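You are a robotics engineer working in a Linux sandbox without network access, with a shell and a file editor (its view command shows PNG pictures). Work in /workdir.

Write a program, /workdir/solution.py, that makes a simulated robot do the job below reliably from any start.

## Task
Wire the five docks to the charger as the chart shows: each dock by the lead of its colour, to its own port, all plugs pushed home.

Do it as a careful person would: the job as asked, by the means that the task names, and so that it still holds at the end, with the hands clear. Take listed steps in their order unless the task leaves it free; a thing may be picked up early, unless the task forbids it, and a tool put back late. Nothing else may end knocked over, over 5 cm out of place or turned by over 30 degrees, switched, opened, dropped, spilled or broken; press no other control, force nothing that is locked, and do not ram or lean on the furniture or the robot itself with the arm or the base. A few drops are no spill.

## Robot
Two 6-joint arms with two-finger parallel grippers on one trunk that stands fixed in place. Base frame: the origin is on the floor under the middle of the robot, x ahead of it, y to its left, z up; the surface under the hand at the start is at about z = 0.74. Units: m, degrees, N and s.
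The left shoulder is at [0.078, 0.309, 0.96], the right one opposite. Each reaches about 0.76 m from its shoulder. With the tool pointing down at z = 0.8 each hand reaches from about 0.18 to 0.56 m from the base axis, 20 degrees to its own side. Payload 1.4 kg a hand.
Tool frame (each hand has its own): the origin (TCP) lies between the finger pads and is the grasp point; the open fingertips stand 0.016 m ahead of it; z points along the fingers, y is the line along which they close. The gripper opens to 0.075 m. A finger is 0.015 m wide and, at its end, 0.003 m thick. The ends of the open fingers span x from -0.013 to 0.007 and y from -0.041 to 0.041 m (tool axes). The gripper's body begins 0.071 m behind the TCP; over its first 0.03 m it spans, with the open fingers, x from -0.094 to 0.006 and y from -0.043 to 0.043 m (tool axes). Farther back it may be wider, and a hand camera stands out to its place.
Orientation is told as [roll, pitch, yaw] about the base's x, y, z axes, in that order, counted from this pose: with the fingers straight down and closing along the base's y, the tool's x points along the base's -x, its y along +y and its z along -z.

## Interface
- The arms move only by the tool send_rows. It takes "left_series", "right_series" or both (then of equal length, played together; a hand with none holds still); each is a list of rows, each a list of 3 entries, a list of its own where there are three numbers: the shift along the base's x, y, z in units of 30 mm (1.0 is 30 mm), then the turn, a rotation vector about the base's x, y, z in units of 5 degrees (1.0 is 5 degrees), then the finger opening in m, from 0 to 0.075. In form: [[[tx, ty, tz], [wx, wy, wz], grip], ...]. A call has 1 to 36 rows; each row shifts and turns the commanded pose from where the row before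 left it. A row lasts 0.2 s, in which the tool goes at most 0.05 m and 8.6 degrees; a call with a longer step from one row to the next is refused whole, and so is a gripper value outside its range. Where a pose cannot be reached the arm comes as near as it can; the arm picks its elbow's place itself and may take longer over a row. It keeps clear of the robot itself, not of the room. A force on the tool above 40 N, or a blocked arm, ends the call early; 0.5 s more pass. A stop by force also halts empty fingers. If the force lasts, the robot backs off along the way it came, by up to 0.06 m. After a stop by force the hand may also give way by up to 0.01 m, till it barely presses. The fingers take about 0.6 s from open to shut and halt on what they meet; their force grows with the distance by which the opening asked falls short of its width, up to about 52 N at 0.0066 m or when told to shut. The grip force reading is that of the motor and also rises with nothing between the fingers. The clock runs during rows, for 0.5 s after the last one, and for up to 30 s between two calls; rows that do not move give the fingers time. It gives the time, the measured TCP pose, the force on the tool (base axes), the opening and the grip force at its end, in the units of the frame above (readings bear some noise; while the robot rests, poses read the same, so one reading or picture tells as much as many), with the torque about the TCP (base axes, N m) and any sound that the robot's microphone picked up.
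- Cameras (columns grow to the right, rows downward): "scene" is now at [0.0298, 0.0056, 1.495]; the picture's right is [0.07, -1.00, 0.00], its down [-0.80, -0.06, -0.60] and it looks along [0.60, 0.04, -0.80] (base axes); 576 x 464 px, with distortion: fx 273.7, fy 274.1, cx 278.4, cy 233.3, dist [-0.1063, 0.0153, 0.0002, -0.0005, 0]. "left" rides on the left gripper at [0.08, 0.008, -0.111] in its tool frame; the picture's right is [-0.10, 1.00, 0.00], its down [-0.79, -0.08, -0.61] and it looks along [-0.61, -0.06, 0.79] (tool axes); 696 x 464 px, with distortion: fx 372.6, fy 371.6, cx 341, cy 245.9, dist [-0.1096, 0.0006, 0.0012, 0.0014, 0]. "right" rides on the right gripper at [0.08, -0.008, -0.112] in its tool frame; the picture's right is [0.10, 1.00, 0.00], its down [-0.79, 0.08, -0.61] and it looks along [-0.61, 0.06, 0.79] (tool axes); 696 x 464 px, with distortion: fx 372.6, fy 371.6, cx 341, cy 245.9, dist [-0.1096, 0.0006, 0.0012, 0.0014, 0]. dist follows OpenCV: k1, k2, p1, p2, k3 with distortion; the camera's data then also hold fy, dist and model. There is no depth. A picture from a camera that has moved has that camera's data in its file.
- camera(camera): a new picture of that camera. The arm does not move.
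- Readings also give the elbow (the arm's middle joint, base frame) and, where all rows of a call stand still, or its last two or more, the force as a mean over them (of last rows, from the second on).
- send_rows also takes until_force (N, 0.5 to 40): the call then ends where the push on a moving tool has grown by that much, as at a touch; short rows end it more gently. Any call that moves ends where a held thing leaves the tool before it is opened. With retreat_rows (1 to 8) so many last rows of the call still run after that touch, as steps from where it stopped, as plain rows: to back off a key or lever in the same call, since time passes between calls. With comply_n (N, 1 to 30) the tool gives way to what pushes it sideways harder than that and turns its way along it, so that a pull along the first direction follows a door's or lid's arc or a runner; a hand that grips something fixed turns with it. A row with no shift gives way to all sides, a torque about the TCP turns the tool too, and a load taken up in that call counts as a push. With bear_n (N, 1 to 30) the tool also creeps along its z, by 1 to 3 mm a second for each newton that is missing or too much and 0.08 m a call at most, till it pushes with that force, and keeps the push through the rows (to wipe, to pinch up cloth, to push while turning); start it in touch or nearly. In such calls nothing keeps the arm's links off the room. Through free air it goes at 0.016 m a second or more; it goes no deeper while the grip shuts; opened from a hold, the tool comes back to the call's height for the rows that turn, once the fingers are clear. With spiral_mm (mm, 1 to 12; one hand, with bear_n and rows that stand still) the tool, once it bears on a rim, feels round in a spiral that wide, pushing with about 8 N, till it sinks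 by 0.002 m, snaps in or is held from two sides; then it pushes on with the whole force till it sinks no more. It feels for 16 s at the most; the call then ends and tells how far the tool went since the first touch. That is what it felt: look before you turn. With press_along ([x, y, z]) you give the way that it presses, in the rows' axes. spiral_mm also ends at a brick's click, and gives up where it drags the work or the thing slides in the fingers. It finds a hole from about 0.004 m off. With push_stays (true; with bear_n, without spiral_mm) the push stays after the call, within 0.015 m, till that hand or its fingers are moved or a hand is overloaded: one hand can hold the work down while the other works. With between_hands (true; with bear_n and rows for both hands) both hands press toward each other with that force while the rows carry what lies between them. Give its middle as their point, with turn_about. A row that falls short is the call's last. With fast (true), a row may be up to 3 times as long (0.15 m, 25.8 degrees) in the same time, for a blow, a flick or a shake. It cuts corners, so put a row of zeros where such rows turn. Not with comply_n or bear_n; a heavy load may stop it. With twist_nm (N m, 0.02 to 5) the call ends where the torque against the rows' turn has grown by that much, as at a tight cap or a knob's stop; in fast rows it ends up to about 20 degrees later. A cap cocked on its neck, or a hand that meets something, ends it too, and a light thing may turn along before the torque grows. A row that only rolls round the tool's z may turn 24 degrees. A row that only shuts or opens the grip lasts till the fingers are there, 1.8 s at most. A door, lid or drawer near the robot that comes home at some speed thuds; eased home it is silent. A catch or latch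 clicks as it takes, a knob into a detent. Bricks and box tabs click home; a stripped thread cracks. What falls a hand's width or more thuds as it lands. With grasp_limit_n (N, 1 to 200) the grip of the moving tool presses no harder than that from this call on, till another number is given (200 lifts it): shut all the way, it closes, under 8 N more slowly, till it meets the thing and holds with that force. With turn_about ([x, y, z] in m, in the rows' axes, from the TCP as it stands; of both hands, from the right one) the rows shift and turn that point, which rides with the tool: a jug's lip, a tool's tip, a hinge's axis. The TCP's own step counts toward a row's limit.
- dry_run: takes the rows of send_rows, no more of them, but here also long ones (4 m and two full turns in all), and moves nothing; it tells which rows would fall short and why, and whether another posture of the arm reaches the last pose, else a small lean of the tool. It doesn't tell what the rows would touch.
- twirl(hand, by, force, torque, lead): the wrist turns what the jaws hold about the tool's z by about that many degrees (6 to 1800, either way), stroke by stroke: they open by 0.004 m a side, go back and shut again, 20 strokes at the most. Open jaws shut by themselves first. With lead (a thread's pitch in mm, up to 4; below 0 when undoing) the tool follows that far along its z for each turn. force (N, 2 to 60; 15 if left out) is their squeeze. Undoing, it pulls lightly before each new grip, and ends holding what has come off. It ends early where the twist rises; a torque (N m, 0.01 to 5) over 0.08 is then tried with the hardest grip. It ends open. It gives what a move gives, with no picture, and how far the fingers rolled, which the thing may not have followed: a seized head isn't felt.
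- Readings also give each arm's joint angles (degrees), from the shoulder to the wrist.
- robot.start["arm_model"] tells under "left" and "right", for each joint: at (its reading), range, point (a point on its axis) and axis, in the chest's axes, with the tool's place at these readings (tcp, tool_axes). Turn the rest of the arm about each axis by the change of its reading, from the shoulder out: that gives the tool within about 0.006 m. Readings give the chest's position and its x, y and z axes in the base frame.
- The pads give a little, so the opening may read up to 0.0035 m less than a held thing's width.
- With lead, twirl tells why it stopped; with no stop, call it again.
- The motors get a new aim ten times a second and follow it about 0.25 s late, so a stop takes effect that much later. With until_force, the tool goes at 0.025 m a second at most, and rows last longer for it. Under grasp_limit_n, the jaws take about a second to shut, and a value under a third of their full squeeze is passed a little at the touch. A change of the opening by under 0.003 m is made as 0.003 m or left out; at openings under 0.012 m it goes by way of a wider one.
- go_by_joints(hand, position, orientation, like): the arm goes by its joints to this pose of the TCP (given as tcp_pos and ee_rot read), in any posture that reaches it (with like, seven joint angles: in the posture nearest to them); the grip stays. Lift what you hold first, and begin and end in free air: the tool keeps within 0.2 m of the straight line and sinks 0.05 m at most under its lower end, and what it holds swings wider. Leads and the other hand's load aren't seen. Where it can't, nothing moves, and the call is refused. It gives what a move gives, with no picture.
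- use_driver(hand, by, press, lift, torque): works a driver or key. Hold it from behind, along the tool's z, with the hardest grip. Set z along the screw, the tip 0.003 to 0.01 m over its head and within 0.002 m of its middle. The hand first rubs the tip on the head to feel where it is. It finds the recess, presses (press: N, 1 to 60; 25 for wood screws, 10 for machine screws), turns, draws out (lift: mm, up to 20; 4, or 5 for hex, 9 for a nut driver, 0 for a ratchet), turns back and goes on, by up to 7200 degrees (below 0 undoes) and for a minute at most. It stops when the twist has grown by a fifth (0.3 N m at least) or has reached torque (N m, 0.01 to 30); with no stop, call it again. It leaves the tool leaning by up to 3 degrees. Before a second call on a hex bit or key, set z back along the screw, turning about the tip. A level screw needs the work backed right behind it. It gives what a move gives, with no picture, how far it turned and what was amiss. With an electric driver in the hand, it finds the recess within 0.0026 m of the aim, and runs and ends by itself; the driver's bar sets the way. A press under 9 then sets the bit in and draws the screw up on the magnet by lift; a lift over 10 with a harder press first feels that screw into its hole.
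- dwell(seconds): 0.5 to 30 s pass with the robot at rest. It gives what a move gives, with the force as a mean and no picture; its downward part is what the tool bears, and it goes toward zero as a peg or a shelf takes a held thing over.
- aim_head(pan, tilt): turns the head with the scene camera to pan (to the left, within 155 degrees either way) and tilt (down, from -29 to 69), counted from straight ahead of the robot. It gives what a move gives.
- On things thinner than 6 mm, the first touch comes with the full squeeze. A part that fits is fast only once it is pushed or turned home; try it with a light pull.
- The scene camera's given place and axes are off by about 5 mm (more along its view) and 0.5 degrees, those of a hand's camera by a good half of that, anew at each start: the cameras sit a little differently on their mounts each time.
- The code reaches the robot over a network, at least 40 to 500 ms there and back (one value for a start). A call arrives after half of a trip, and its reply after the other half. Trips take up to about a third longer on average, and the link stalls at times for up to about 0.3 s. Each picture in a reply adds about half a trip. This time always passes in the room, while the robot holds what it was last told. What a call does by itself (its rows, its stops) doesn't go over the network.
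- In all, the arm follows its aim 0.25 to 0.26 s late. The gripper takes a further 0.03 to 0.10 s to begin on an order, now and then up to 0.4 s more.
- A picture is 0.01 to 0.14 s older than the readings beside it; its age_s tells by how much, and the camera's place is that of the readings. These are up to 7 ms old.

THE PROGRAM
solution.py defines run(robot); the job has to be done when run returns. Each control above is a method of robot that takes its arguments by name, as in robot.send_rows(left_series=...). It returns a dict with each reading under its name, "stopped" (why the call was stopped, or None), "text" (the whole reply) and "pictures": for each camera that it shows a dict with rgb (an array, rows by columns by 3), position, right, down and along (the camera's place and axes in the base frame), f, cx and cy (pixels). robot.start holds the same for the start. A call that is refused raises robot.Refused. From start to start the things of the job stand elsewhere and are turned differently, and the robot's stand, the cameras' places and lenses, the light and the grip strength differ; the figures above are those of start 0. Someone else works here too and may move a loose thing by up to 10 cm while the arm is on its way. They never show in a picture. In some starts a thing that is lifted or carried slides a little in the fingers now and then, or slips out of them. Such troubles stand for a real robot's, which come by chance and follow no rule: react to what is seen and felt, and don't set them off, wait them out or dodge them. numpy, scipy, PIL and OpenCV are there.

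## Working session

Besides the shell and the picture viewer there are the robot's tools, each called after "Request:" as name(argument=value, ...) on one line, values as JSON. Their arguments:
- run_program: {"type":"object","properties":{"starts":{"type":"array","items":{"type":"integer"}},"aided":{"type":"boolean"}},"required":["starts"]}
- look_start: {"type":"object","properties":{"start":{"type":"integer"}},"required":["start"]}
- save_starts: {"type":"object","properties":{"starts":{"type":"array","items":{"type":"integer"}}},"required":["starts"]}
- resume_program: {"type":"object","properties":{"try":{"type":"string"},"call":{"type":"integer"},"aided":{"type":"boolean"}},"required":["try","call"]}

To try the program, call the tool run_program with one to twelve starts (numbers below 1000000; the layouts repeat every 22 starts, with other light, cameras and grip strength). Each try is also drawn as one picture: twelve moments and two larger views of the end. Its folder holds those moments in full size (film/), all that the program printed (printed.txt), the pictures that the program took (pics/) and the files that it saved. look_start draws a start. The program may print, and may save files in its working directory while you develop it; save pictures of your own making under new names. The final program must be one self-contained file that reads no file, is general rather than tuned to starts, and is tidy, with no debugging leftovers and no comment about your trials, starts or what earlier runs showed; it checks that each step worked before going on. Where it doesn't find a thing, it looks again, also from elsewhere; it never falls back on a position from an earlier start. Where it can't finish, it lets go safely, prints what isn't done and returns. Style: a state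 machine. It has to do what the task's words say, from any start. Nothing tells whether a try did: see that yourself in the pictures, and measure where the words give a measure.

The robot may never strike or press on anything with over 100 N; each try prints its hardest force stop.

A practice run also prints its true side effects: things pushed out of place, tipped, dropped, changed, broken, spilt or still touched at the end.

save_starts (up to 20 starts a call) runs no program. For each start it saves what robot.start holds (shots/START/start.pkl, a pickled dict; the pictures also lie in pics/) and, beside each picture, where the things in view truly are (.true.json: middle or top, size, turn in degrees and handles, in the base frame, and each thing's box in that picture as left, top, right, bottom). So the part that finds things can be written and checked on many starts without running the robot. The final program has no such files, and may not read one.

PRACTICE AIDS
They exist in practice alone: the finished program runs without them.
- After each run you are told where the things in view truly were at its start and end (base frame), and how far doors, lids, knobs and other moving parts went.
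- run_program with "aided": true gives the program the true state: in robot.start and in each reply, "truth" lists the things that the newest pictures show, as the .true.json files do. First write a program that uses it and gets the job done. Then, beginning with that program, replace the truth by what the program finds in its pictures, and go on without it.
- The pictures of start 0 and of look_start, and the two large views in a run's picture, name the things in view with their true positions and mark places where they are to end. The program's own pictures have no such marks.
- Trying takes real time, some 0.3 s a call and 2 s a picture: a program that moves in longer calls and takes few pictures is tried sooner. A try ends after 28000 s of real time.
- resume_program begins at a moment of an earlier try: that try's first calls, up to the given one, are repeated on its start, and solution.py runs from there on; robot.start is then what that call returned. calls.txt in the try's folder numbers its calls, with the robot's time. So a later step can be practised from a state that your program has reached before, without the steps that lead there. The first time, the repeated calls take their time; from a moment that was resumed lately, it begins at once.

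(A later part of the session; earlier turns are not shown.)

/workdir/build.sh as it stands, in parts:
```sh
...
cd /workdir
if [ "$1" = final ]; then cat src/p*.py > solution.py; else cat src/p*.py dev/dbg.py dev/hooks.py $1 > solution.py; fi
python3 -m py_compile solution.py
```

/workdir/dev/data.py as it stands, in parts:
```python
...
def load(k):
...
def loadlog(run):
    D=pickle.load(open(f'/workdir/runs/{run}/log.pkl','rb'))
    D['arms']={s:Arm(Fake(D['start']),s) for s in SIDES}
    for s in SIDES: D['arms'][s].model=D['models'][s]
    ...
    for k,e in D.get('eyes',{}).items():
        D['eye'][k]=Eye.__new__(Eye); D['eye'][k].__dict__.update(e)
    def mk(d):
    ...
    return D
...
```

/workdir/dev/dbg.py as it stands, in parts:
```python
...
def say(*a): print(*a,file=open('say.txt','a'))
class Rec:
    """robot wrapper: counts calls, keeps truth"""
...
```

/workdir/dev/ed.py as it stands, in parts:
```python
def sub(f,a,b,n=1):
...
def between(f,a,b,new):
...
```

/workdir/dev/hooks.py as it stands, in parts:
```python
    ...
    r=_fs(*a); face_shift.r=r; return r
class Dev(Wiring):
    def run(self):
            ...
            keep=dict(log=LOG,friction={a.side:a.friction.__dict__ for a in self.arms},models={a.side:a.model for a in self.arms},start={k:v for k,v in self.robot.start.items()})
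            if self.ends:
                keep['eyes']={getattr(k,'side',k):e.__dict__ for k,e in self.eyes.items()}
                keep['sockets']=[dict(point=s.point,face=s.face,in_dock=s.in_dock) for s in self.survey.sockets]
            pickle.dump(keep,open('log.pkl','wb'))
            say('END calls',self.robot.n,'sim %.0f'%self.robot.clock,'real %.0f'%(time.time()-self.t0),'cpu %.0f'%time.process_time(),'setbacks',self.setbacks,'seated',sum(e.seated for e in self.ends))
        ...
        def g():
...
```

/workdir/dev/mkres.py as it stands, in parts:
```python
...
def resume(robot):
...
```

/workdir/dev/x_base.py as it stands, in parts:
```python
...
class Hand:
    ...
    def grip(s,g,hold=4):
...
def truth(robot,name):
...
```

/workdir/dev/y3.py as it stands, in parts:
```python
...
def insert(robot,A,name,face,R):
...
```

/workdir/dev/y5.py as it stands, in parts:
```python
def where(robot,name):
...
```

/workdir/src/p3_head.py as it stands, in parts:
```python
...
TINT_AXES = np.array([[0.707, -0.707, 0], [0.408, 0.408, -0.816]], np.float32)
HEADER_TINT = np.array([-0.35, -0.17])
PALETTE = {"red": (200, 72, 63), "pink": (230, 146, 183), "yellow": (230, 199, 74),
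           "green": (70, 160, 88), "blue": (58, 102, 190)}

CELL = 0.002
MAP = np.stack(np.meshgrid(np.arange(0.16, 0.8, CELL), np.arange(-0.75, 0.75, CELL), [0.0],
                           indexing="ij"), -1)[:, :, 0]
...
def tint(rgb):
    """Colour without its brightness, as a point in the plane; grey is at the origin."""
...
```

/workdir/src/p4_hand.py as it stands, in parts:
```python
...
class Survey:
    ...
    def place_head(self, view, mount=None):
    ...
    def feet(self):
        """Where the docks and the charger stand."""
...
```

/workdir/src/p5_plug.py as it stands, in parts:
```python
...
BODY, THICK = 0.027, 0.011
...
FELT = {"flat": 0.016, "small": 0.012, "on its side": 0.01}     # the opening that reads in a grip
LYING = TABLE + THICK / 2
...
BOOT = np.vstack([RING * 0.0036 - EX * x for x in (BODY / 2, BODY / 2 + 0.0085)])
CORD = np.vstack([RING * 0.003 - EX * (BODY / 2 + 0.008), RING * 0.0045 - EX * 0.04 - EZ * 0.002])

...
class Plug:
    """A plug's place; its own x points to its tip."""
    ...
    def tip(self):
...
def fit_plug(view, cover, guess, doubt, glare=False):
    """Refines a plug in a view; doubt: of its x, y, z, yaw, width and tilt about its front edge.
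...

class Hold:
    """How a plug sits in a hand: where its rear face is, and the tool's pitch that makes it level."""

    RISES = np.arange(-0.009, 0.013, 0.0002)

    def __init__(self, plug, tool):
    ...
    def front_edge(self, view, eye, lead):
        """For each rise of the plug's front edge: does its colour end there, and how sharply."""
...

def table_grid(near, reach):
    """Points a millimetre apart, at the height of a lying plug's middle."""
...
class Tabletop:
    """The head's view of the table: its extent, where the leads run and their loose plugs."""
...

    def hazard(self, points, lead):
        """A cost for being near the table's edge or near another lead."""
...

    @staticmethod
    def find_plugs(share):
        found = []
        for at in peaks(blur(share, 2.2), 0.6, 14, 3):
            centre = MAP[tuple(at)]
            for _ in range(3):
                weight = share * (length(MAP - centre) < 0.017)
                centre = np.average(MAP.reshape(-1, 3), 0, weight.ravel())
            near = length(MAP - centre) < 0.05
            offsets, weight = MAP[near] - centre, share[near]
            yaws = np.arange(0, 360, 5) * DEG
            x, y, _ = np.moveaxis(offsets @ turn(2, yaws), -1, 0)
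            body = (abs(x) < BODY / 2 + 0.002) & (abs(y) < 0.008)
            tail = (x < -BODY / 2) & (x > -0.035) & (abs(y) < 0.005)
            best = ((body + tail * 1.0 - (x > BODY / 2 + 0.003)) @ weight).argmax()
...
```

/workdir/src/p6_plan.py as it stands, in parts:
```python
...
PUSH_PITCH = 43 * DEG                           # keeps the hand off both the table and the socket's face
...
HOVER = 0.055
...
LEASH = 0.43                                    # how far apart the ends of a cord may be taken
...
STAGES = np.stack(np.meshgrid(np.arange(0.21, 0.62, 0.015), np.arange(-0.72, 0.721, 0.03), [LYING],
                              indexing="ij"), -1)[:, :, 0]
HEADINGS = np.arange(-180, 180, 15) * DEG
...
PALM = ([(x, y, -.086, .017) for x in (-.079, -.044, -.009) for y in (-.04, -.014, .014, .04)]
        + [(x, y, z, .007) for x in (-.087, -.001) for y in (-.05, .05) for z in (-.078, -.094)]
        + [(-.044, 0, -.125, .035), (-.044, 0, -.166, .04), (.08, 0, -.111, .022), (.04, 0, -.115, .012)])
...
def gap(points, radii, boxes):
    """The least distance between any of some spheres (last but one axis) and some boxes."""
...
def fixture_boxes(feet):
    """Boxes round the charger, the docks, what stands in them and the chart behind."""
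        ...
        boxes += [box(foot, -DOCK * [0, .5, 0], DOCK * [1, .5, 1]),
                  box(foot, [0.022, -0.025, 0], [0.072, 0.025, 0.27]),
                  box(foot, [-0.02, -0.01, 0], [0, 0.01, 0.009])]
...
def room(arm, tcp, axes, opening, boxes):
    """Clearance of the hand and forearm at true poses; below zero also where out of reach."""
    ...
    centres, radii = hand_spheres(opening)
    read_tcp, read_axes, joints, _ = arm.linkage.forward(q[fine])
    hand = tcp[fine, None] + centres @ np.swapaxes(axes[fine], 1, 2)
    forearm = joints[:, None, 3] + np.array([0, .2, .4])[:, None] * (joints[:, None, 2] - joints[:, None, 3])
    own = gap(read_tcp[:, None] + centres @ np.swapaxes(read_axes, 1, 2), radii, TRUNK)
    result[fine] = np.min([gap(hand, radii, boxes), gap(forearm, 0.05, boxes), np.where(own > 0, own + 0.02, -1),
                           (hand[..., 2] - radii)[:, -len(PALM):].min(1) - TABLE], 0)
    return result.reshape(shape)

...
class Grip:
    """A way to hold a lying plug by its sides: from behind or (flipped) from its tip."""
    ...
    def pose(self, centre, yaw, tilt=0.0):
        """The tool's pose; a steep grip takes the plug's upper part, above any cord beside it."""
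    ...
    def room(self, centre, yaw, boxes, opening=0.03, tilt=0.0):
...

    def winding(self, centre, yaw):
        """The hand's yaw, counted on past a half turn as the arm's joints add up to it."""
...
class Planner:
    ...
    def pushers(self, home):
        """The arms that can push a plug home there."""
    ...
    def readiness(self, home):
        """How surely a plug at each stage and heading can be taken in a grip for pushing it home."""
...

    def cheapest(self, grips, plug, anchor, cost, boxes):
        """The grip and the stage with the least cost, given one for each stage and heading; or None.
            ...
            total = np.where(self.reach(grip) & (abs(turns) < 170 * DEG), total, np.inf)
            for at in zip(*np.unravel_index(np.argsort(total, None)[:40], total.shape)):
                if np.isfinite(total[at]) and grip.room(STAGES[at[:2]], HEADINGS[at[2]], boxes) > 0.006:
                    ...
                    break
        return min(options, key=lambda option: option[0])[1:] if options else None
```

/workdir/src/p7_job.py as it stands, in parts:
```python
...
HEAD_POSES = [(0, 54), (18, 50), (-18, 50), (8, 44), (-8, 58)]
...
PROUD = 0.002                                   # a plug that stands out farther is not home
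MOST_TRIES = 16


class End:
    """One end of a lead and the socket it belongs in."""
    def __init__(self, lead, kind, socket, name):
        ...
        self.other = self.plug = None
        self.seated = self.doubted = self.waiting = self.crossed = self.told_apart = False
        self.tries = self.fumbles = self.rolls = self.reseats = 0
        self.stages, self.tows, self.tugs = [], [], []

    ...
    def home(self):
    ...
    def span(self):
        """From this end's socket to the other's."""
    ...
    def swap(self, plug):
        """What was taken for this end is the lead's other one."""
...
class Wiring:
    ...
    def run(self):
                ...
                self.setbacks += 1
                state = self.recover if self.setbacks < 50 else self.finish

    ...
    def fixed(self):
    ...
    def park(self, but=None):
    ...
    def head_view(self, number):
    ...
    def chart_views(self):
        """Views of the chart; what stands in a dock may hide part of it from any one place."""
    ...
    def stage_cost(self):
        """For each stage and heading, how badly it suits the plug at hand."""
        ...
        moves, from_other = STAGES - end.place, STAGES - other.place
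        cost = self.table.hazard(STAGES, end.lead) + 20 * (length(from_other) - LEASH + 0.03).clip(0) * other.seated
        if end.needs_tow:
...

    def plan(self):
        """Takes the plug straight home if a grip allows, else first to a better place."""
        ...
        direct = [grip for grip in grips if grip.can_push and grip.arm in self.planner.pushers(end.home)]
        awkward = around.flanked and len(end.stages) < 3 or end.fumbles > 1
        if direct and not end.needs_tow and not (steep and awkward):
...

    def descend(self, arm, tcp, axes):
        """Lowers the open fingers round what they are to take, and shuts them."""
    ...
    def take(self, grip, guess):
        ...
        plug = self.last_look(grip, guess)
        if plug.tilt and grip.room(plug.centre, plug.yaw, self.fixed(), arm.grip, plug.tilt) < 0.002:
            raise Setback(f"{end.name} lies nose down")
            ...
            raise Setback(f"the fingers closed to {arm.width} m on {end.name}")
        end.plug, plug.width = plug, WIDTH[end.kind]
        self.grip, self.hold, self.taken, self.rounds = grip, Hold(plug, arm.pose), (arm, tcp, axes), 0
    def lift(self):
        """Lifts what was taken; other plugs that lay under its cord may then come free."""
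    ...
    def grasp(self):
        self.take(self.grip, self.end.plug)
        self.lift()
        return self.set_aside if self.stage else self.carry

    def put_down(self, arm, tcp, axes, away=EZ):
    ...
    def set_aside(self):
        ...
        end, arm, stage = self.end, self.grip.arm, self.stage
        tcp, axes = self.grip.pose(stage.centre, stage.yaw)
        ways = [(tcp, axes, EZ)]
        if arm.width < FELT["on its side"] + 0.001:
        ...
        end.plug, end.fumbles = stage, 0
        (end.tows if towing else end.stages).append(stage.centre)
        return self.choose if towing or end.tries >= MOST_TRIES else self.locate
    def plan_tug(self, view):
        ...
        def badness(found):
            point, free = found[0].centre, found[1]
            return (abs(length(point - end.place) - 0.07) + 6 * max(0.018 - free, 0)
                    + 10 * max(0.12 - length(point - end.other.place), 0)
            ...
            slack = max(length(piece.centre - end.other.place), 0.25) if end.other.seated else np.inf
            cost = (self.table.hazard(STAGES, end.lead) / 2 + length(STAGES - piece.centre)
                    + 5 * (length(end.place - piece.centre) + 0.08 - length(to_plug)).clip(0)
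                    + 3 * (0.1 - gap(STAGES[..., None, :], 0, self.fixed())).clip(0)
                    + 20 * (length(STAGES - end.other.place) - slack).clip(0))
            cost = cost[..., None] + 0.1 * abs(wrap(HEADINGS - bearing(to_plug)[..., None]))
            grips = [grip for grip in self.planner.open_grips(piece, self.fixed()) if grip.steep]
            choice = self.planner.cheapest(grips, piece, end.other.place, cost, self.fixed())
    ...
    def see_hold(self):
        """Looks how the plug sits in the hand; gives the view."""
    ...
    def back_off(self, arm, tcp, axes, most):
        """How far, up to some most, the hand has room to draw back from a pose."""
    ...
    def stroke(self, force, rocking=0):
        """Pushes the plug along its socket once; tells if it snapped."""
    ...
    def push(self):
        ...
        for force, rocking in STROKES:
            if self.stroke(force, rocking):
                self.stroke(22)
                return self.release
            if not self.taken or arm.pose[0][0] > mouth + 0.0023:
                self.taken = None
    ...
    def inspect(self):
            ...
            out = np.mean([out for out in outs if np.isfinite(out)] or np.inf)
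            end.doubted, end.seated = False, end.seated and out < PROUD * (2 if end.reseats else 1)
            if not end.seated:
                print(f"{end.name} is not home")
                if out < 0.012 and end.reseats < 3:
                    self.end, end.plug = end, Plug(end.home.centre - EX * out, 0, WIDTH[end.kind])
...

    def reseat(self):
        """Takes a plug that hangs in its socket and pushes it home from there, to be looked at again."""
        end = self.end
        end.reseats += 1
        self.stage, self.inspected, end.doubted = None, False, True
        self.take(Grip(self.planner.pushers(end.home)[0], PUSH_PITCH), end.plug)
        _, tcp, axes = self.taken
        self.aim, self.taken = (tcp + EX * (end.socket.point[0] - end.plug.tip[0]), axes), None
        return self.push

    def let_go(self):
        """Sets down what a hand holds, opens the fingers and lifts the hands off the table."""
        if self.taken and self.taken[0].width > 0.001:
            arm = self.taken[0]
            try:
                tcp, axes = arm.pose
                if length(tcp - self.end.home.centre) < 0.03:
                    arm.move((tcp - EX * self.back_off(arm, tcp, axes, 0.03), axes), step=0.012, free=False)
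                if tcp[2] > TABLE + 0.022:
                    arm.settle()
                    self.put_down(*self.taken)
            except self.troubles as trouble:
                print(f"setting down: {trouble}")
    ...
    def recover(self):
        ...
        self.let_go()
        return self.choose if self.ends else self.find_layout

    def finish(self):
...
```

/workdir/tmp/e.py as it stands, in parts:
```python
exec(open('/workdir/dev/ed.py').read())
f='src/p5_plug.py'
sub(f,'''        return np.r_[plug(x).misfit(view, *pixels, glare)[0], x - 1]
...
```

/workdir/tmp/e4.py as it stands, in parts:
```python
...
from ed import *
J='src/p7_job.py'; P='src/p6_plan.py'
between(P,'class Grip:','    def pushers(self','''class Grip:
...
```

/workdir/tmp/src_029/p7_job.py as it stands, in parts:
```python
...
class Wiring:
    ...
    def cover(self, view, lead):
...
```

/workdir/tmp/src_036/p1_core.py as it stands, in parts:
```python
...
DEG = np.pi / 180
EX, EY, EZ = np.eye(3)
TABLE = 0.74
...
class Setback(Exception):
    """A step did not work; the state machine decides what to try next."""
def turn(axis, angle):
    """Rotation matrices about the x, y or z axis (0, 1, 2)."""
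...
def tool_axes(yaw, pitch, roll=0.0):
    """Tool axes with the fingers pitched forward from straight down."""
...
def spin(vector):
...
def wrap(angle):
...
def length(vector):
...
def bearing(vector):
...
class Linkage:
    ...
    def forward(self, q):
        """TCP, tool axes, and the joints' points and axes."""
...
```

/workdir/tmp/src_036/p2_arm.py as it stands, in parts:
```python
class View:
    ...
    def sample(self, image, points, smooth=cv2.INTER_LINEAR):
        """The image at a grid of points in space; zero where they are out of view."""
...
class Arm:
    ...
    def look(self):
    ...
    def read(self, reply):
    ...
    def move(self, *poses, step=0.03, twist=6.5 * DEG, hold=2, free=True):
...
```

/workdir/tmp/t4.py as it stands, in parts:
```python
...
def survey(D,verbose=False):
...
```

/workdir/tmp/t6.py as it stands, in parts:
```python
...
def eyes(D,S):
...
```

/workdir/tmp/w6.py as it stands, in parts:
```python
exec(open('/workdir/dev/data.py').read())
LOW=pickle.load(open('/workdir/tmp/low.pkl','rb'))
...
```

```bash
cd /workdir; python3 - <<'E'
s=open('/workdir/dev/data.py').read()
s=s.replace("D['eye'][k].__dict__.update(e)","D['eye'][k].__dict__.update(e)")
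E
python3 tmp/w6.py 2>&1 | awk '{print}' | sort -k5,5n | awk 'NR<=45 || NR%6==0'; cat tmp/w5.py
```

```text
6_start12 330 small true -21 edge -0.4 sc -0.00 rise -2.0 tilted -20 rear 9.0 e 4.84 0.14 roll None
6_start17 467 flat true -11 edge -8.9 sc 0.92 rise 6.5 tilted 1 rear 1.7 e 0.06 0.14 roll None
6_start18 116 small true -9 edge -7.2 sc 0.95 rise 6.6 tilted 2 rear 2.6 e 0.08 0.12 roll None
5_start4 313 flat true -7 edge -7.2 sc 0.95 rise 4.7 tilted -5 rear 3.6 e 0.04 0.06 roll None
5_start5 368 flat true -7 edge -6.4 sc 0.96 rise 3.4 tilted -6 rear 1.9 e 0.04 0.13 roll None
6_start17 399 flat true -7 edge -6.4 sc 0.96 rise 3.5 tilted -4 rear 2.4 e 0.06 0.07 roll None
6_start18 149 small true -7 edge -6.0 sc 0.97 rise 3.9 tilted -11 rear 2.8 e 0.04 0.13 roll None
5_start4 538 flat true -6 edge -4.7 sc -0.00 rise 4.6 tilted 0 rear 1.6 e 0.04 0.14 roll None
5_start7 123 small true -5 edge -5.5 sc 0.98 rise 4.6 tilted -2 rear 2.9 e 0.06 0.06 roll None
6_start17 86 small true -5 edge -4.7 sc 0.98 rise 3.1 tilted 7 rear 2.6 e 0.05 0.03 roll None
5_start0 321 flat true -4 edge 0.0 sc -0.00 rise 4.8 tilted -4 rear 3.6 e 0.06 0.13 roll None
5_start2 76 small true -4 edge -3.4 sc 0.99 rise 3.5 tilted 1 rear 1.5 e 0.05 0.06 roll None
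5_start6 126 small true -4 edge -3.0 sc 0.99 rise 2.7 tilted 0 rear 1.3 e 0.04 0.04 roll None
5_start2 199 flat true -3 edge -3.4 sc 0.99 rise 3.4 tilted -1 rear 2.1 e 0.03 0.04 roll None
5_start5 107 small true -3 edge -3.0 sc 0.99 rise 3.4 tilted 1 rear 1.4 e 0.05 0.05 roll None
5_start5 199 flat true -3 edge -3.4 sc 0.99 rise 1.8 tilted -2 rear 0.9 e 0.02 0.03 roll None
5_start5 657 small true -3 edge -2.5 sc -0.00 rise 3.5 tilted -0 rear 2.0 e 0.03 0.05 roll None
6_start10 179 flat true -3 edge -3.0 sc 0.99 rise 0.8 tilted -3 rear 0.4 e 0.01 0.01 roll None
6_start12 194 flat true -3 edge -0.8 sc 1.00 rise 4.1 tilted -10 rear 7.6 e 0.02 0.07 roll None
6_start18 230 flat true -3 edge -3.8 sc 0.99 rise 2.1 tilted -2 rear 1.4 e 0.02 0.02 roll None
6_start9 208 flat true -3 edge -3.0 sc 0.99 rise 1.8 tilted -2 rear 1.0 e 0.02 0.02 roll None
5_start0 108 small true -2 edge -3.0 sc 0.99 rise 4.9 tilted 3 rear 2.4 e 0.06 0.06 roll None
5_start4 136 small true -2 edge -0.4 sc 1.00 rise 1.9 tilted -1 rear 1.5 e 0.02 0.02 roll None
5_start4 461 flat true -2 edge -3.4 sc 0.99 rise 2.0 tilted -2 rear 0.9 e 0.02 0.04 roll None
5_start6 181 flat true -2 edge -3.0 sc 0.99 rise 1.9 tilted -1 rear 1.1 e 0.02 0.02 roll None
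5_start6 375 flat true -2 edge -1.3 sc -0.00 rise 4.4 tilted 1 rear 0.7 e 0.05 0.22 roll None
6_start10 272 flat true -2 edge -1.7 sc 1.00 rise -0.1 tilted -3 rear -0.1 e 0.01 0.02 roll None
6_start11 112 small true -2 edge -2.5 sc 1.00 rise 4.2 tilted 3 rear 1.8 e 0.06 0.06 roll None
6_start14 179 small true -2 edge -3.0 sc 0.99 rise 3.4 tilted 0 rear 1.7 e 0.04 0.05 roll None
6_start18 272 flat true -2 edge -2.5 sc 0.99 rise 3.1 tilted -1 rear 2.0 e 0.02 0.03 roll None
6_start20 125 small true -2 edge -2.1 sc 1.00 rise 2.5 tilted 1 rear 1.1 e 0.03 0.04 roll None
6_start20 78 small true -2 edge -2.5 sc 1.00 rise 2.7 tilted 1 rear 1.2 e 0.04 0.04 roll None
6_start21 113 small true -2 edge -2.1 sc 1.00 rise 2.0 tilted -1 rear 1.1 e 0.02 0.03 roll None
6_start21 220 flat true -2 edge -1.3 sc 1.00 rise 1.6 tilted -1 rear 1.1 e 0.02 0.02 roll None
5_start0 72 small true -1 edge -1.3 sc 1.00 rise 2.6 tilted 1 rear 1.7 e 0.03 0.03 roll None
5_start2 115 small true -1 edge -1.3 sc 1.00 rise 1.4 tilted -0 rear 0.3 e 0.03 0.04 roll None
5_start2 305 flat true -1 edge -1.3 sc 1.00 rise 4.9 tilted 3 rear 3.0 e 0.05 0.05 roll None
5_start2 428 flat true -1 edge -2.1 sc 0.99 rise 3.1 tilted 1 rear 1.6 e 0.04 0.05 roll None
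5_start2 571 flat true -1 edge -1.7 sc 1.00 rise 2.8 tilted 1 rear 1.6 e 0.03 0.03 roll None
5_start4 517 small true -1 edge -0.4 sc -0.00 rise 1.6 tilted -0 rear 1.1 e 0.02 0.02 roll None
5_start5 600 small true -1 edge -0.8 sc -0.00 rise 2.2 tilted 0 rear 1.2 e 0.03 0.03 roll None
5_start5 686 flat true -1 edge -1.7 sc -0.00 rise 1.4 tilted -1 rear 0.4 e 0.02 0.04 roll None
5_start6 302 flat true -1 edge -3.0 sc 0.99 rise 1.1 tilted -4 rear 0.8 e 0.04 0.04 roll None
6_start10 386 flat true -1 edge -1.7 sc 0.99 rise 2.2 tilted 1 rear 1.0 e 0.03 0.03 roll None
6_start13 421 flat true -1 edge -1.7 sc 0.99 rise 3.2 tilted 2 rear 1.6 e 0.04 0.04 roll None
5_start0 178 flat true 0 edge -0.4 sc 1.00 rise 3.0 tilted 2 rear 1.9 e 0.03 0.03 roll None
5_start2 249 small true 0 edge -0.4 sc 1.00 rise 2.4 tilted 0 rear 1.8 e 0.02 0.02 roll None
5_start4 160 small true 0 edge 0.0 sc 1.00 rise 0.5 tilted -1 rear 0.3 e 0.02 0.01 roll None
5_start5 139 small true 0 edge 0.4 sc 1.00 rise 0.9 tilted 0 rear 0.5 e 0.02 0.01 roll None
5_start5 710 small true 0 edge -0.4 sc 1.00 rise 2.0 tilted 1 rear 1.3 e 0.03 0.02 roll None
5_start6 396 small true 0 edge -0.8 sc 1.00 rise 3.0 tilted 2 rear 1.7 e 0.04 0.03 roll None
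5_start7 348 small true 0 edge -0.8 sc -0.00 rise 1.5 tilted -0 rear 0.9 e 0.02 0.02 roll None
6_start10 302 small true 0 edge -1.3 sc -0.00 rise 2.8 tilted -1 rear 2.3 e 0.02 0.02 roll None
6_start11 185 flat true 0 edge -0.8 sc 1.00 rise 1.3 tilted 1 rear 0.7 e 0.04 0.03 roll None
6_start11 338 flat true 0 edge -0.8 sc -0.00 rise 4.6 tilted 2 rear 1.6 e 0.06 0.08 roll None
6_start12 235 small true 0 edge 0.8 sc 1.00 rise 2.6 tilted 1 rear 2.0 e 0.02 0.02 roll None
6_start12 83 small true 0 edge -0.8 sc 1.00 rise 1.9 tilted -1 rear 1.6 e 0.02 0.01 roll None
6_start13 304 flat true 0 edge 1.3 sc -0.00 rise 2.0 tilted 1 rear 0.7 e 0.04 0.08 roll None
6_start13 95 small true 0 edge -0.8 sc 1.00 rise 1.1 tilted -1 rear 1.0 e 0.01 0.01 roll None
6_start14 467 flat true 0 edge 0.8 sc -0.00 rise 2.0 tilted -1 rear 0.1 e 0.04 0.08 roll None
6_start17 270 flat true 0 edge -1.3 sc 1.00 rise 2.4 tilted 0 rear 1.4 e 0.02 0.02 roll None
6_start18 137 small true 0 edge 1.7 sc 0.99 rise -1.2 tilted -1 rear -1.4 e 0.02 0.01 roll None
6_start18 485 flat true 0 edge -1.7 sc -0.00 rise 0.9 tilted -2 rear 0.5 e 0.01 0.02 roll None
6_start20 254 flat true 0 edge -1.3 sc 1.00 rise 2.0 tilted 1 rear 1.1 e 0.03 0.02 roll None
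6_start21 133 small true 0 edge 0.4 sc 1.00 rise 1.2 tilted -0 rear 0.9 e 0.02 0.02 roll None
6_start21 343 flat true 0 edge -1.7 sc 0.99 rise 2.2 tilted 0 rear 1.3 e 0.02 0.03 roll None
6_start9 293 flat true 0 edge -1.3 sc -0.00 rise 4.4 tilted 2 rear 2.8 e 0.05 0.06 roll None
5_start7 437 flat true 1 edge -1.3 sc 0.99 rise 2.2 tilted 0 rear 1.3 e 0.02 0.02 roll None
exec(open('/workdir/dev/data.py').read())
SEQ=pickle.load(open('/workdir/tmp/seq.pkl','rb'))
C,S=float(sys.argv[1]),float(sys.argv[2])
_m=Plug.misfit
def misfit(self,view,pixels,cover,glare=False):
    e,l=_m(self,view,pixels,cover,glare)
    return (e/np.hypot(1,e.clip(0)/C) if glare else e),l
Plug.misfit=misfit
def refit(self, view, eye, lead):
        tcp, axes = view.tool
        plug, error = fit_plug(view, eye.cover(view, lead), self.plug(view.tool), [0, .001, .003, 0, .0003, 0], glare=True)
        self.rear = (plug.rear - tcp) @ axes
        ends, sharp = self.front_edge(view, eye, lead)
        last=np.sin(self.first_pitch-self.pitch)*BODY
        self.evidence = 0.6 * self.evidence + [ends - ((self.RISES-last) / (S if self.evidence.any() else 0.014)) ** 2, sharp]
        near = np.exp(-((self.RISES - self.RISES[self.evidence[0].argmax()]) / 0.0015) ** 2 / 2)
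        self.pitch = self.first_pitch - np.arcsin(self.RISES[(self.evidence[1] * near).argmax()] / BODY)
        return error
Hold.refit=refit
R=[]
for s in SEQ:
    h=Hold(s[0]['guess'],s[0]['view'].tool)
    for k,r in enumerate(s):
        v=r['view']; err=h.refit(v,r['eye'],r['lead']); p=h.plug(v.tool)
        R.append((r['run'],r['n'],r['kind'],k,p.tilt/DEG,r['truth']['tilt']-90,err,h.pitch/DEG,h.rear[0]*1e3))
for kind in('flat','small'):
    e=np.array([r[4]-r[5] for r in R if r[2]==kind])
    print(C,S,kind,len(e),'median %.2f'%np.median(e),'pct',np.percentile(e,[2,10,25,75,90,98]).round(1),'err',np.percentile([r[6] for r in R if r[2]==kind],[50,90,99]).round(2))
print([(r[0][2:],r[1],r[3],round(r[4]-r[5]),round(r[7])) for r in R if abs(r[4]-r[5])>4])
```

```bash
cd /workdir; grep -c "chart_views" src/p7_job.py; cat > tmp/x8.py <<'E'
exec(open('/workdir/dev/data.py').read())
LOW=pickle.load(open('/workdir/tmp/low.pkl','rb'))
R=[]
for r in LOW:
    v=r['view']; pitch=np.arccos(-v.tool[1][2,2])/DEG
    if pitch<30 or r['guess'].centre[2]>0.76: continue
    eye=r['eye']; cover=eye.cover(v,r['lead']); g=r['guess']
    plug,error=fit_plug(v,cover,g,[.0003,.005,.002,3*DEG,.001,0],glare=True)
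    rises=Hold.RISES
    h=Hold(plug,v.tool); h.plug=lambda tool,pitch=None: plug
    import copy; e2=copy.copy(eye); e2.white=eye.white+eye.ground
    ends,sharp=h.front_edge(v,e2,r['lead'])
    sc=ends-(rises/0.014)**2
    near=np.exp(-((rises-rises[sc.argmax()])/0.0015)**2/2); t=np.arcsin(rises[(sharp*near).argmax()]/BODY)/DEG
    R.append((r['lead'],r['truth']['tilt']-90,t,sc.max(),(plug.centre[2]-g.centre[2])*1e3,(r['plug'].centre[2]-g.centre[2])*1e3))
R=np.array(R)
for l in range(5):
    m=(R[:,0]==l); good=m&(R[:,3]>0.8)
    print(l,m.sum(),good.sum(),np.percentile(R[good,2]-R[good,1],[0,10,50,90,100]).round(1) if good.any() else '')
z=abs(R[:,1])<1.5
print('rise new',np.percentile(R[z,4],[5,25,50,75,95]).round(1),'old',np.percentile(R[z,5],[5,25,50,75,95]).round(1))
E
python3 tmp/x8.py
```

```text
2
0 48 47 [-18.7  -2.1  -0.8  11.1  25.7]
1 32 32 [-4.1 -2.3 -0.8 -0.4  0. ]
2 39 39 [-2.3 -0.9  0.   1.5  2.1]
3 33 32 [-1.3 -0.8  0.   0.7  2.2]
4 33 32 [-1.4 -0.8 -0.3  0.6  2.6]
rise new [0.4 1.3 1.9 2.6 3.8] old [0.1 0.8 1.3 1.7 2.8]
```

```bash
cd /workdir; python3 - <<'E'
import sys; sys.path.insert(0,'dev')
from ed import *
f='src/p5_plug.py'
between(f,'class Hold:','def table_grid(','''def front_edge(view, eye, lead, plug):
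    """For each rise of a plug's front edge, seen from behind: does its colour end there, and how sharply."""
    across = np.linspace(-0.27, 0.27, 13)[:, None] * plug.width
    edge = EX * (BODY / 2 - 0.001) + EZ * (THICK / 2 + RISES[:, None, None]) + EY * across
    strip = view.sample(view.rgb, plug.centre + edge @ plug.axes.T, cv2.INTER_CUBIC).mean(1)
    rgb = ndimage.gaussian_filter1d(strip / np.exp(eye.white @ TINT_AXES), 1.0, axis=0)
    hue, (u, v) = tint(rgb + 8), eye.colours[lead] / length(eye.colours[lead])
    noise = 0.02 + 1 / (abs(rgb).mean(1) + 2)
    coloured = ((hue @ [u, v] - abs(hue @ [v, -u]) / 2 - noise) / 0.05).clip(0, 1)
    sharp = length(np.gradient(np.sqrt(rgb.clip(0) + 10), axis=0))
    return ndimage.convolve1d(coloured, np.sign(np.arange(-12, 13)) / 12, mode="nearest"), sharp / (sharp + 0.3)


def edge_tilt(ends, sharp):
    """The tilt that brings the front edge to the sharpest line near where the colour ends."""
    near = np.exp(-((RISES - RISES[ends.argmax()]) / 0.0015) ** 2 / 2)
    return np.arcsin(RISES[(sharp * near).argmax()] / BODY)


class Hold:
    """How a plug sits in a hand: where its rear face is, and the tool's pitch that makes it level."""

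    def __init__(self, plug, tool):
        tcp, axes = tool
        self.rear, self.width = (plug.rear - tcp) @ axes * [1, 0, 1], plug.width
        self.pitch = self.first_pitch = np.arccos(-axes[2, 2]) - plug.tilt
        self.evidence = np.zeros((2, len(RISES)))

    def plug(self, tool, pitch=None):
        tcp, axes = tool
        own = axes @ tool_axes(0, self.pitch if pitch is None else pitch).T
        yaw, roll, dip = Rotation.from_matrix(own).as_euler("ZXY")
        return Plug(tcp + axes @ self.rear + own[:, 0] * BODY / 2, yaw, self.width, -dip, roll)

    def refit(self, view, eye, lead):
        """Takes in one more picture from the hand; gives the share of the outline that it contradicts."""
        tcp, axes = view.tool
        doubt = [0, 0.001, 0.003, 0, 0.0003, 0]
        plug, error = fit_plug(view, eye.cover(view, lead), self.plug(view.tool), doubt, glare=True)
        self.rear = (plug.rear - tcp) @ axes
        ends, sharp = front_edge(view, eye, lead, self.plug(view.tool, self.first_pitch))
        jump = (RISES - np.sin(self.first_pitch - self.pitch) * BODY) / (0.005 if self.evidence.any() else 0.014)
        self.evidence = 0.6 * self.evidence + [ends - jump ** 2, sharp]
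        self.pitch = self.first_pitch - edge_tilt(*self.evidence)
        return error


def fit_from_behind(view, eye, lead, guess):
    """Fits a plug that is about to be taken from behind. A cord that arches lifts its rear."""
    cover, doubt = eye.cover(view, lead), [0.0003, 0.005, 0.002, 3 * DEG, 0.001]
    plug, error = fit_plug(view, cover, guess, doubt + [0], glare=True)
    ends, sharp = front_edge(view, eye, lead, plug)
    ends = ends - (RISES / 0.014) ** 2
    plug.centre[2] -= 0.001                     # glare makes the top face look higher
    if ends.max() > 0.8:
        tilt, rear = edge_tilt(ends, sharp), plug.rear
        plug.tilt = tilt if tilt < -3.5 * DEG else 0.0
        plug.centre += rear - plug.rear
        return plug, error
    tilted, less = fit_plug(view, cover, guess, doubt + [8 * DEG])
    if tilted.rear[2] > guess.rear[2] + 0.0065 and less < error + 0.05:
        return tilted, less * 0.75
    return plug, error


''')
sub(f,'''CORD = np.vstack(''','''RISES = np.arange(-0.009, 0.013, 0.0002)
CORD = np.vstack(''')
between(f,'    def hazard(self, points, lead):','    @staticmethod\n    def find_plugs','''    @staticmethod
    def at(image, points):
        cells = ((points - MAP[0, 0])[..., :2] / CELL).round().astype(int).clip(0, np.array(MAP.shape[:2]) - 1)
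        return image[tuple(np.moveaxis(cells, -1, 0))]

    def hazard(self, points, headings, lead):
        """For points and headings of a lead, a cost for being near another lead or the table's edge."""
        others = np.delete(self.shares, lead, -1).max(-1) < 0.3
        clear = self.at(cv2.distanceTransform(others.astype(np.uint8), cv2.DIST_L2, 3), points) * CELL
        tails = points[..., None, :] - 0.08 * turn(2, headings)[..., 0]
        return ((8 * (0.025 - clear).clip(0) + 20 * (0.055 - self.at(self.inland, points)).clip(0))[..., None]
                + 20 * (0.03 - self.at(self.inland, tails)).clip(0))

''')

f='src/p6_plan.py'
sub(f,'[0.072, 0.025, 0.27]','[0.072, 0.025, 0.245]')
sub(f,'''    read_tcp, read_axes, joints, _ = arm.linkage.forward(q[fine])
''','''    read_tcp, read_axes, joints, hinges = arm.linkage.forward(q[fine])
''')
sub(f,'''    own = gap(read_tcp''','''    motor = joints[:, None, 4] - 0.065 * hinges[:, None, 4]
    own = gap(read_tcp''')
sub(f,'''    result[fine] = np.min([gap(hand, radii, boxes), gap(forearm, 0.05, boxes), np.where(own > 0, own + 0.02, -1),
                           (hand[..., 2] - radii)[:, -len(PALM):].min(1) - TABLE], 0)
''','''    result[fine] = np.min([gap(hand, radii, boxes), gap(forearm, 0.05, boxes), gap(motor, 0.04, boxes),
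                           np.where(own > 0, own + 0.02, -1),
                           (hand[..., 2] - radii)[:, -len(PALM):].min(1) - TABLE], 0)
''')
sub(f,'''    def winding(self, centre, yaw):''','''    def tipping(self, stage, sense, boxes):
        """The pose that tips a plug over from its side, and the way out from it; None without room."""
        tcp, axes = self.pose(stage.centre, stage.yaw)
        roll = spin(stage.axes[:, 0] * sense * 55 * DEG)
        tcp, axes, away = stage.centre + EZ * 0.003 + roll @ (tcp - stage.centre), roll @ axes, roll[:, 2]
        clear = room(self.arm, tcp + np.array([0 * EZ, EZ * 0.04, away * HOVER]), axes, 0.03, boxes).min() > 0.004
        return (tcp, axes, away) if clear else None

    def winding(self, centre, yaw):''')
sub(f,'def cheapest(self, grips, plug, anchor, cost, boxes):','def cheapest(self, grips, plug, anchor, cost, boxes, tip_sense=0):')
between(f,'            for at in zip(*np.unravel_index(np.argsort(total, None)[:40]','        return min(options','''            for at in zip(*np.unravel_index(np.argsort(total, None)[:200], total.shape)):
                stage = Plug(STAGES[at[:2]], HEADINGS[at[2]], plug.width)
                if (np.isfinite(total[at]) and grip.room(stage.centre, stage.yaw, boxes) > 0.006
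                        and (not tip_sense or grip.tipping(stage, tip_sense, boxes))):
                    options.append((total[at], grip, stage))
                    break
''')

f='src/p7_job.py'
sub(f,'''        self.seated = self.doubted = self.waiting = self.crossed = self.told_apart = False
        self.tries = self.fumbles = self.rolls = self.reseats = 0
''','''        self.seated = self.snapped = self.doubted = self.waiting = False
        self.crossed = self.told_apart = self.on_its_side = False
        self.tries = self.fumbles = self.reseats = 0
        self.tip_sense = -1
''')
between(f,'        cost = self.table.hazard(STAGES, end.lead) + 20','    def plan(self):','''        cost = 20 * (length(from_other) - LEASH + 0.03).clip(0) * other.seated
        if end.needs_tow:
            lane = sum(ahead.crossed and ahead.socket.in_dock and length(ahead.span) > length(end.span) + 1e-6
                       for ahead in self.ends)
            cost += 4 * abs(STAGES[..., 0] - other.socket.point[0] + 0.065 + 0.05 * lane)
            cost += 2 * abs(STAGES[..., 1] - end.socket.point[1] - (0.475 + 0.04 * lane) * np.sign(end.span[1]))
        else:
            cost += sum(0.6 * (length(STAGES - used) < 0.05) for used in end.stages)
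            cost += length(moves) + 2 * (-moves @ end.plug.axes[:, 0]).clip(0) + (0.33 - length(from_other)).clip(0)
            cost += 0.5 * length(STAGES - end.home.centre)
        return (cost[..., None] + self.table.hazard(STAGES, HEADINGS, end.lead)
                + 1.5 * (1 - self.planner.readiness(end.home)) + 0.25 * (abs(HEADINGS) - 75 * DEG).clip(0))

''')
between(f,'        awkward = around.flanked','    def descend(self','''        on_its_side = end.on_its_side or end.kind == "flat" != end.plug.kind
        awkward = on_its_side or end.fumbles > 1 or (around.flanked and len(end.stages) < 3)
        if direct and not end.needs_tow and not (steep and awkward):
            self.grip, self.stage = direct[0], None
            return self.grasp
        cost = self.stage_cost()
        for sense in (end.tip_sense, 0) if on_its_side else (0,):
            choice = self.planner.cheapest(steep or grips, end.plug, end.other.place, cost, self.fixed(), sense)
            if choice:
                self.grip, self.stage = choice
                return self.grasp
        return self.tug

    def last_look(self, grip, guess):
        """Fits a plug from just above it."""
        view, eye, lead = grip.arm.look(), self.eyes[grip.arm], self.end.lead
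        if grip.steep:
            along, up = (0.004, 0) if grip.pitch < 20 * DEG else (0.0003, 0.002)
            plug, error = fit_plug(view, eye.cover(view, lead), guess, [along, 0.005, up, 3 * DEG, 0.001, 0])
        else:
            plug, error = fit_from_behind(view, eye, lead, guess)
        if error > 0.3:
            raise Setback(f"{self.end.name} does not lie where it was seen")
        return plug

''')
between(f,'        if plug.tilt and grip.room(','        end.plug, plug.width','''        tilt = plug.tilt if grip.room(plug.centre, plug.yaw, self.fixed(), arm.grip, plug.tilt) > 0.002 else 0
        if plug.tilt < tilt - 9 * DEG:
            raise Setback(f"{end.name} lies nose down")
        tcp, axes = grip.pose(plug.centre, plug.yaw, tilt)
        if tilt:
            arm.move((tcp + EZ * 0.025, axes), step=0.015)
        if grip.steep and end.fumbles % 3 == 1:
            end.fumbles += 1                    # where a steep grip fails, only the cord can be taken
        self.descend(arm, tcp, axes)
        felt = next((name for name, width in FELT.items() if abs(arm.width - width) < 0.001), None)
        end.on_its_side = felt == "on its side"
        if felt == end.other.kind == guess.kind and not end.other.seated:
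            end.swap(plug)
        if felt != end.kind and not (end.on_its_side and self.stage):
            raise Setback(f"the fingers closed to {arm.width} m on {end.name}")
''')
between(f,'        tcp, axes = self.grip.pose(stage.centre, stage.yaw)\n        ways','        (end.tows if towing','''        way = *self.grip.pose(stage.centre, stage.yaw), EZ
        if end.on_its_side:
            ways = (self.grip.tipping(stage, sense, self.fixed()) for sense in (end.tip_sense, -end.tip_sense))
            way = next(filter(None, ways), way)
            end.tip_sense, end.on_its_side = -end.tip_sense, False
        towing = end.needs_tow
        self.put_down(arm, *way)
        end.plug, end.fumbles = stage, 0
''')
sub(f,'6 * max(0.018 - free, 0)','15 * max(0.018 - free, 0)')
sub(f,'''            cost = (self.table.hazard(STAGES, end.lead) / 2 + length(STAGES - piece.centre)
''','''            cost = (length(STAGES - piece.centre)
''')
sub(f,'''            cost = cost[..., None] + 0.1 * abs(wrap(HEADINGS - bearing(to_plug)[..., None]))
''','''            cost = (cost[..., None] + self.table.hazard(STAGES, HEADINGS, end.lead) / 2
                    + 0.1 * abs(wrap(HEADINGS - bearing(to_plug)[..., None])))
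''')
sub(f,'''            if self.stroke(force, rocking):
                self.stroke(22)
''','''            if self.stroke(force, rocking):
                self.end.snapped = True
                self.stroke(22)
''')
sub(f,'''            end.doubted, end.seated = False, end.seated and out < PROUD * (2 if end.reseats else 1)
''','''            allowed = 2 * PROUD if end.snapped and end.reseats else PROUD
            end.doubted, end.seated = False, end.seated and out < allowed
''')
sub(f,'if out < 0.012 and end.reseats < 3:','if out < 0.012 and end.reseats < MOST_RESEATS:')
sub(f,'MOST_TRIES = 16\n','MOST_TRIES, MOST_RESEATS, MOST_SETBACKS = 16, 6, 50\n')
sub(f,'self.setbacks < 50','self.setbacks < MOST_SETBACKS')
between(f,'    def reseat(self):','    def let_go(self):','''    def reseat(self):
        """Takes a plug that hangs in its socket, sets it straight and pushes it home, to be looked at again.

        One that stays stuck is drawn out and put in afresh.
        """
        end, point = self.end, self.end.socket.point
        end.reseats += 1
        self.stage, self.inspected, end.doubted = None, False, True
        self.take(Grip(self.planner.pushers(end.home)[0], PUSH_PITCH), end.plug)
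        (arm, tcp, axes), self.taken = self.taken, None
        swing = turn(2, -end.plug.yaw)
        tcp, axes = point + swing @ (tcp - point), swing @ axes
        arm.move((tcp, axes), twist=2 * DEG, free=False)
        if end.reseats % 2 or end.snapped:
            self.aim = tcp + EX * (point[0] - end.plug.tip[0]), axes
            return self.push
        arm.move((tcp - EX * self.back_off(arm, tcp, axes, 0.03), axes), step=0.005, free=False)
        self.taken = arm, *self.grip.pose((end.home.centre - EX * 0.05) * [1, 1, 0] + EZ * LYING, 0)
        self.see_hold()
        return self.align

''')
sub(f,'''        return self.choose if self.ends else self.find_layout
''','''        if self.ends:
            return self.choose
        return self.find_layout if self.looks < 2 * len(HEAD_POSES) else self.finish
''')
E
grep -n "rolls\|hazard" src/*.py; cat dev/resume.py; ./build.sh && echo ok
```

```text
src/p5_plug.py:291:    def hazard(self, points, headings, lead):
src/p6_plan.py:153:        for pitches, rolls in (((43, 38, 48, 0, 15, 28, -12), (0,)), ((0, 15, 28), (-18, 18))):
src/p6_plan.py:154:            for flipped, pitch, roll, arm in itertools.product((False, True), pitches, rolls, self.arms):
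src/p7_job.py:334:        return (cost[..., None] + self.table.hazard(STAGES, HEADINGS, end.lead)
src/p7_job.py:461:            cost = (cost[..., None] + self.table.hazard(STAGES, HEADINGS, end.lead) / 2

def restore(robot,run,n):
    """a Wiring as it stood at call n of a run"""
    D=pickle.load(open(f'/workdir/runs/{run}/log.pkl','rb')); now=robot.start
    R=Rec(robot); R.start=D['start']; R.n=n; w=Dev(R)
    for a in w.arms:
        a.model=D['models'][a.side]; a.read(now); a.slack=np.zeros(6); a.command=a.q.copy(); a.adrift=True
        a.grip=0.0 if a.width<0.02 else a.width
        if 'friction' in D: a.friction.__dict__.update(D['friction'][a.side])
    w.eyes={}
    for k,e in D['eyes'].items():
        eye=Eye.__new__(Eye); eye.__dict__.update(e); w.eyes[{a.side:a for a in w.arms}.get(k,k)]=eye
    w.survey=s=Survey.__new__(Survey); s.sockets=[]
    for d in D['sockets']:
        k=Socket(d['point'],d['in_dock']); k.face=d['face']; s.sockets.append(k)
    s.docks,s.ports=s.sockets[:5],s.sockets[5:]
    h=[r for r in D['log'] if r['what']=='head'][0]['view']; s.mount=np.r_[spin_between(np.eye(3),np.eye(3))+Rotation.from_matrix(h['told'][1].T@h['axes']).as_rotvec(),(h['origin']-h['told'][0])@h['told'][1]]
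    feet=np.array([k.point for k in s.sockets])-EZ*(SOCKET_HEIGHT-TABLE)
    w.fixtures=fixture_boxes(feet[7],feet[:5]); w.planner=Planner(w.arms,w.fixtures)
    P=np.array([k.point for k in s.sockets]); c=P[7]-S0[7]; w.S=S0+np.r_[np.round(c[:2]/.05)*.05,0]
    for lead,(name,port) in enumerate(zip('blue green pink yellow red'.split(),(1,0,3,2,4))):
        f=End(lead,'flat',s.ports[port],f"the {name} lead's charger plug"); m=End(lead,'small',s.docks[lead],f"the {name} lead's dock plug")
        f.other,m.other=m,f; w.ends+=[f,m]
    w.by={nm(e):e for e in w.ends}; w.D=D
    return w
def in_hand(w,name,n):
    r=min((r for r in w.D['log'] if r['what']=='hold'),key=lambda r:abs(r['n']-n)); arm={a.side:a for a in w.arms}[r['view']['arm']]
    p=Plug.__new__(Plug); p.__dict__.update(r['plug']); w.end=w.by[name]; w.end.other.seated=True
    tcp,axes=r['view']['tool']; w.hold=Hold(p,(tcp,axes)); w.hold.pitch=w.hold.first_pitch=np.arccos(-(axes.T@p.axes[:,2])[2])
    w.grip=Grip(arm,PUSH_PITCH); w.rounds=0; w.taken=(arm,tcp,axes); return arm
ok
```

```bash
cd /workdir; python3 - <<'E'
import sys; sys.path.insert(0,'dev')
from ed import *
sub('src/p7_job.py','''        self.take(self.grip, self.end.plug)
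        self.lift()
''','''        self.take(self.grip, self.end.plug)
        self.end.snapped = False
        self.lift()
''')
sub('src/p3_head.py','''PALETTE = {"red": (200, 72, 63), "pink": (230, 146, 183), "yellow": (230, 199, 74),
           "green": (70, 160, 88), "blue": (58, 102, 190)}''','''PALETTE = {"blue": (58, 102, 190), "green": (70, 160, 88), "pink": (230, 146, 183),
           "red": (200, 72, 63), "yellow": (230, 199, 74)}''')
sub('dev/resume.py','fixture_boxes(feet[7],feet[:5])','fixture_boxes(s.feet)')
sub('dev/resume.py','''    for lead,(name,port) in enumerate(zip('blue green pink yellow red'.split(),(1,0,3,2,4))):
        f=End(lead,'flat',s.ports[port],f"the {name} lead's charger plug"); m=End(lead,'small',s.docks[lead],''','''    for dock,(name,port) in enumerate(zip('blue green pink yellow red'.split(),(1,0,3,2,4))):
        lead=dock if 'colours' in D['eyes']['head'] else list(PALETTE).index(name)
        f=End(lead,'flat',s.ports[port],f"the {name} lead's charger plug"); m=End(lead,'small',s.docks[dock],''')
sub('dev/hooks.py','class Dev(Wiring):','''_cs=chart_scores
def chart_scores(view,*a):
    r=_cs(view,*a)
    if r is None: say('    chart none')
    else:
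        m,g=zip(*map(best_match,r)); say('    chart',getattr(getattr(view,'arm',None),'side','head'),''.join(str(k) for x in m for k in x)=='012430123410324',np.round(g,2))
    return r
class Dev(Wiring):''')
E
cat > dev/survey_only.py <<'E'

class Only(Dev):
    def read_chart(self):
        for view,eye in itertools.islice(self.chart_views(),5): chart_scores(view,eye.white,self.survey.docks,self.survey.ports)
        self.park()
        self.table=Tabletop(self.survey.place_head(self.head_view(0)),self.eyes['head'],self.fixed())
        for lead,name in enumerate(PALETTE):
            out=[]
            for kind in ('flat','small'):
                t=self.robot.truth.get(f'{name} {kind} plug')
                out.append(round(min([length(p.centre-t['centre']) for p in self.table.plugs[lead]]+[9])*1e3) if t else None)
            say('   ',name,out,len(self.table.plugs[lead]))
        return None
def run(robot):
    Only(Rec(robot)).run()
E
./build.sh dev/survey_only.py
```

```text
(no output)
```

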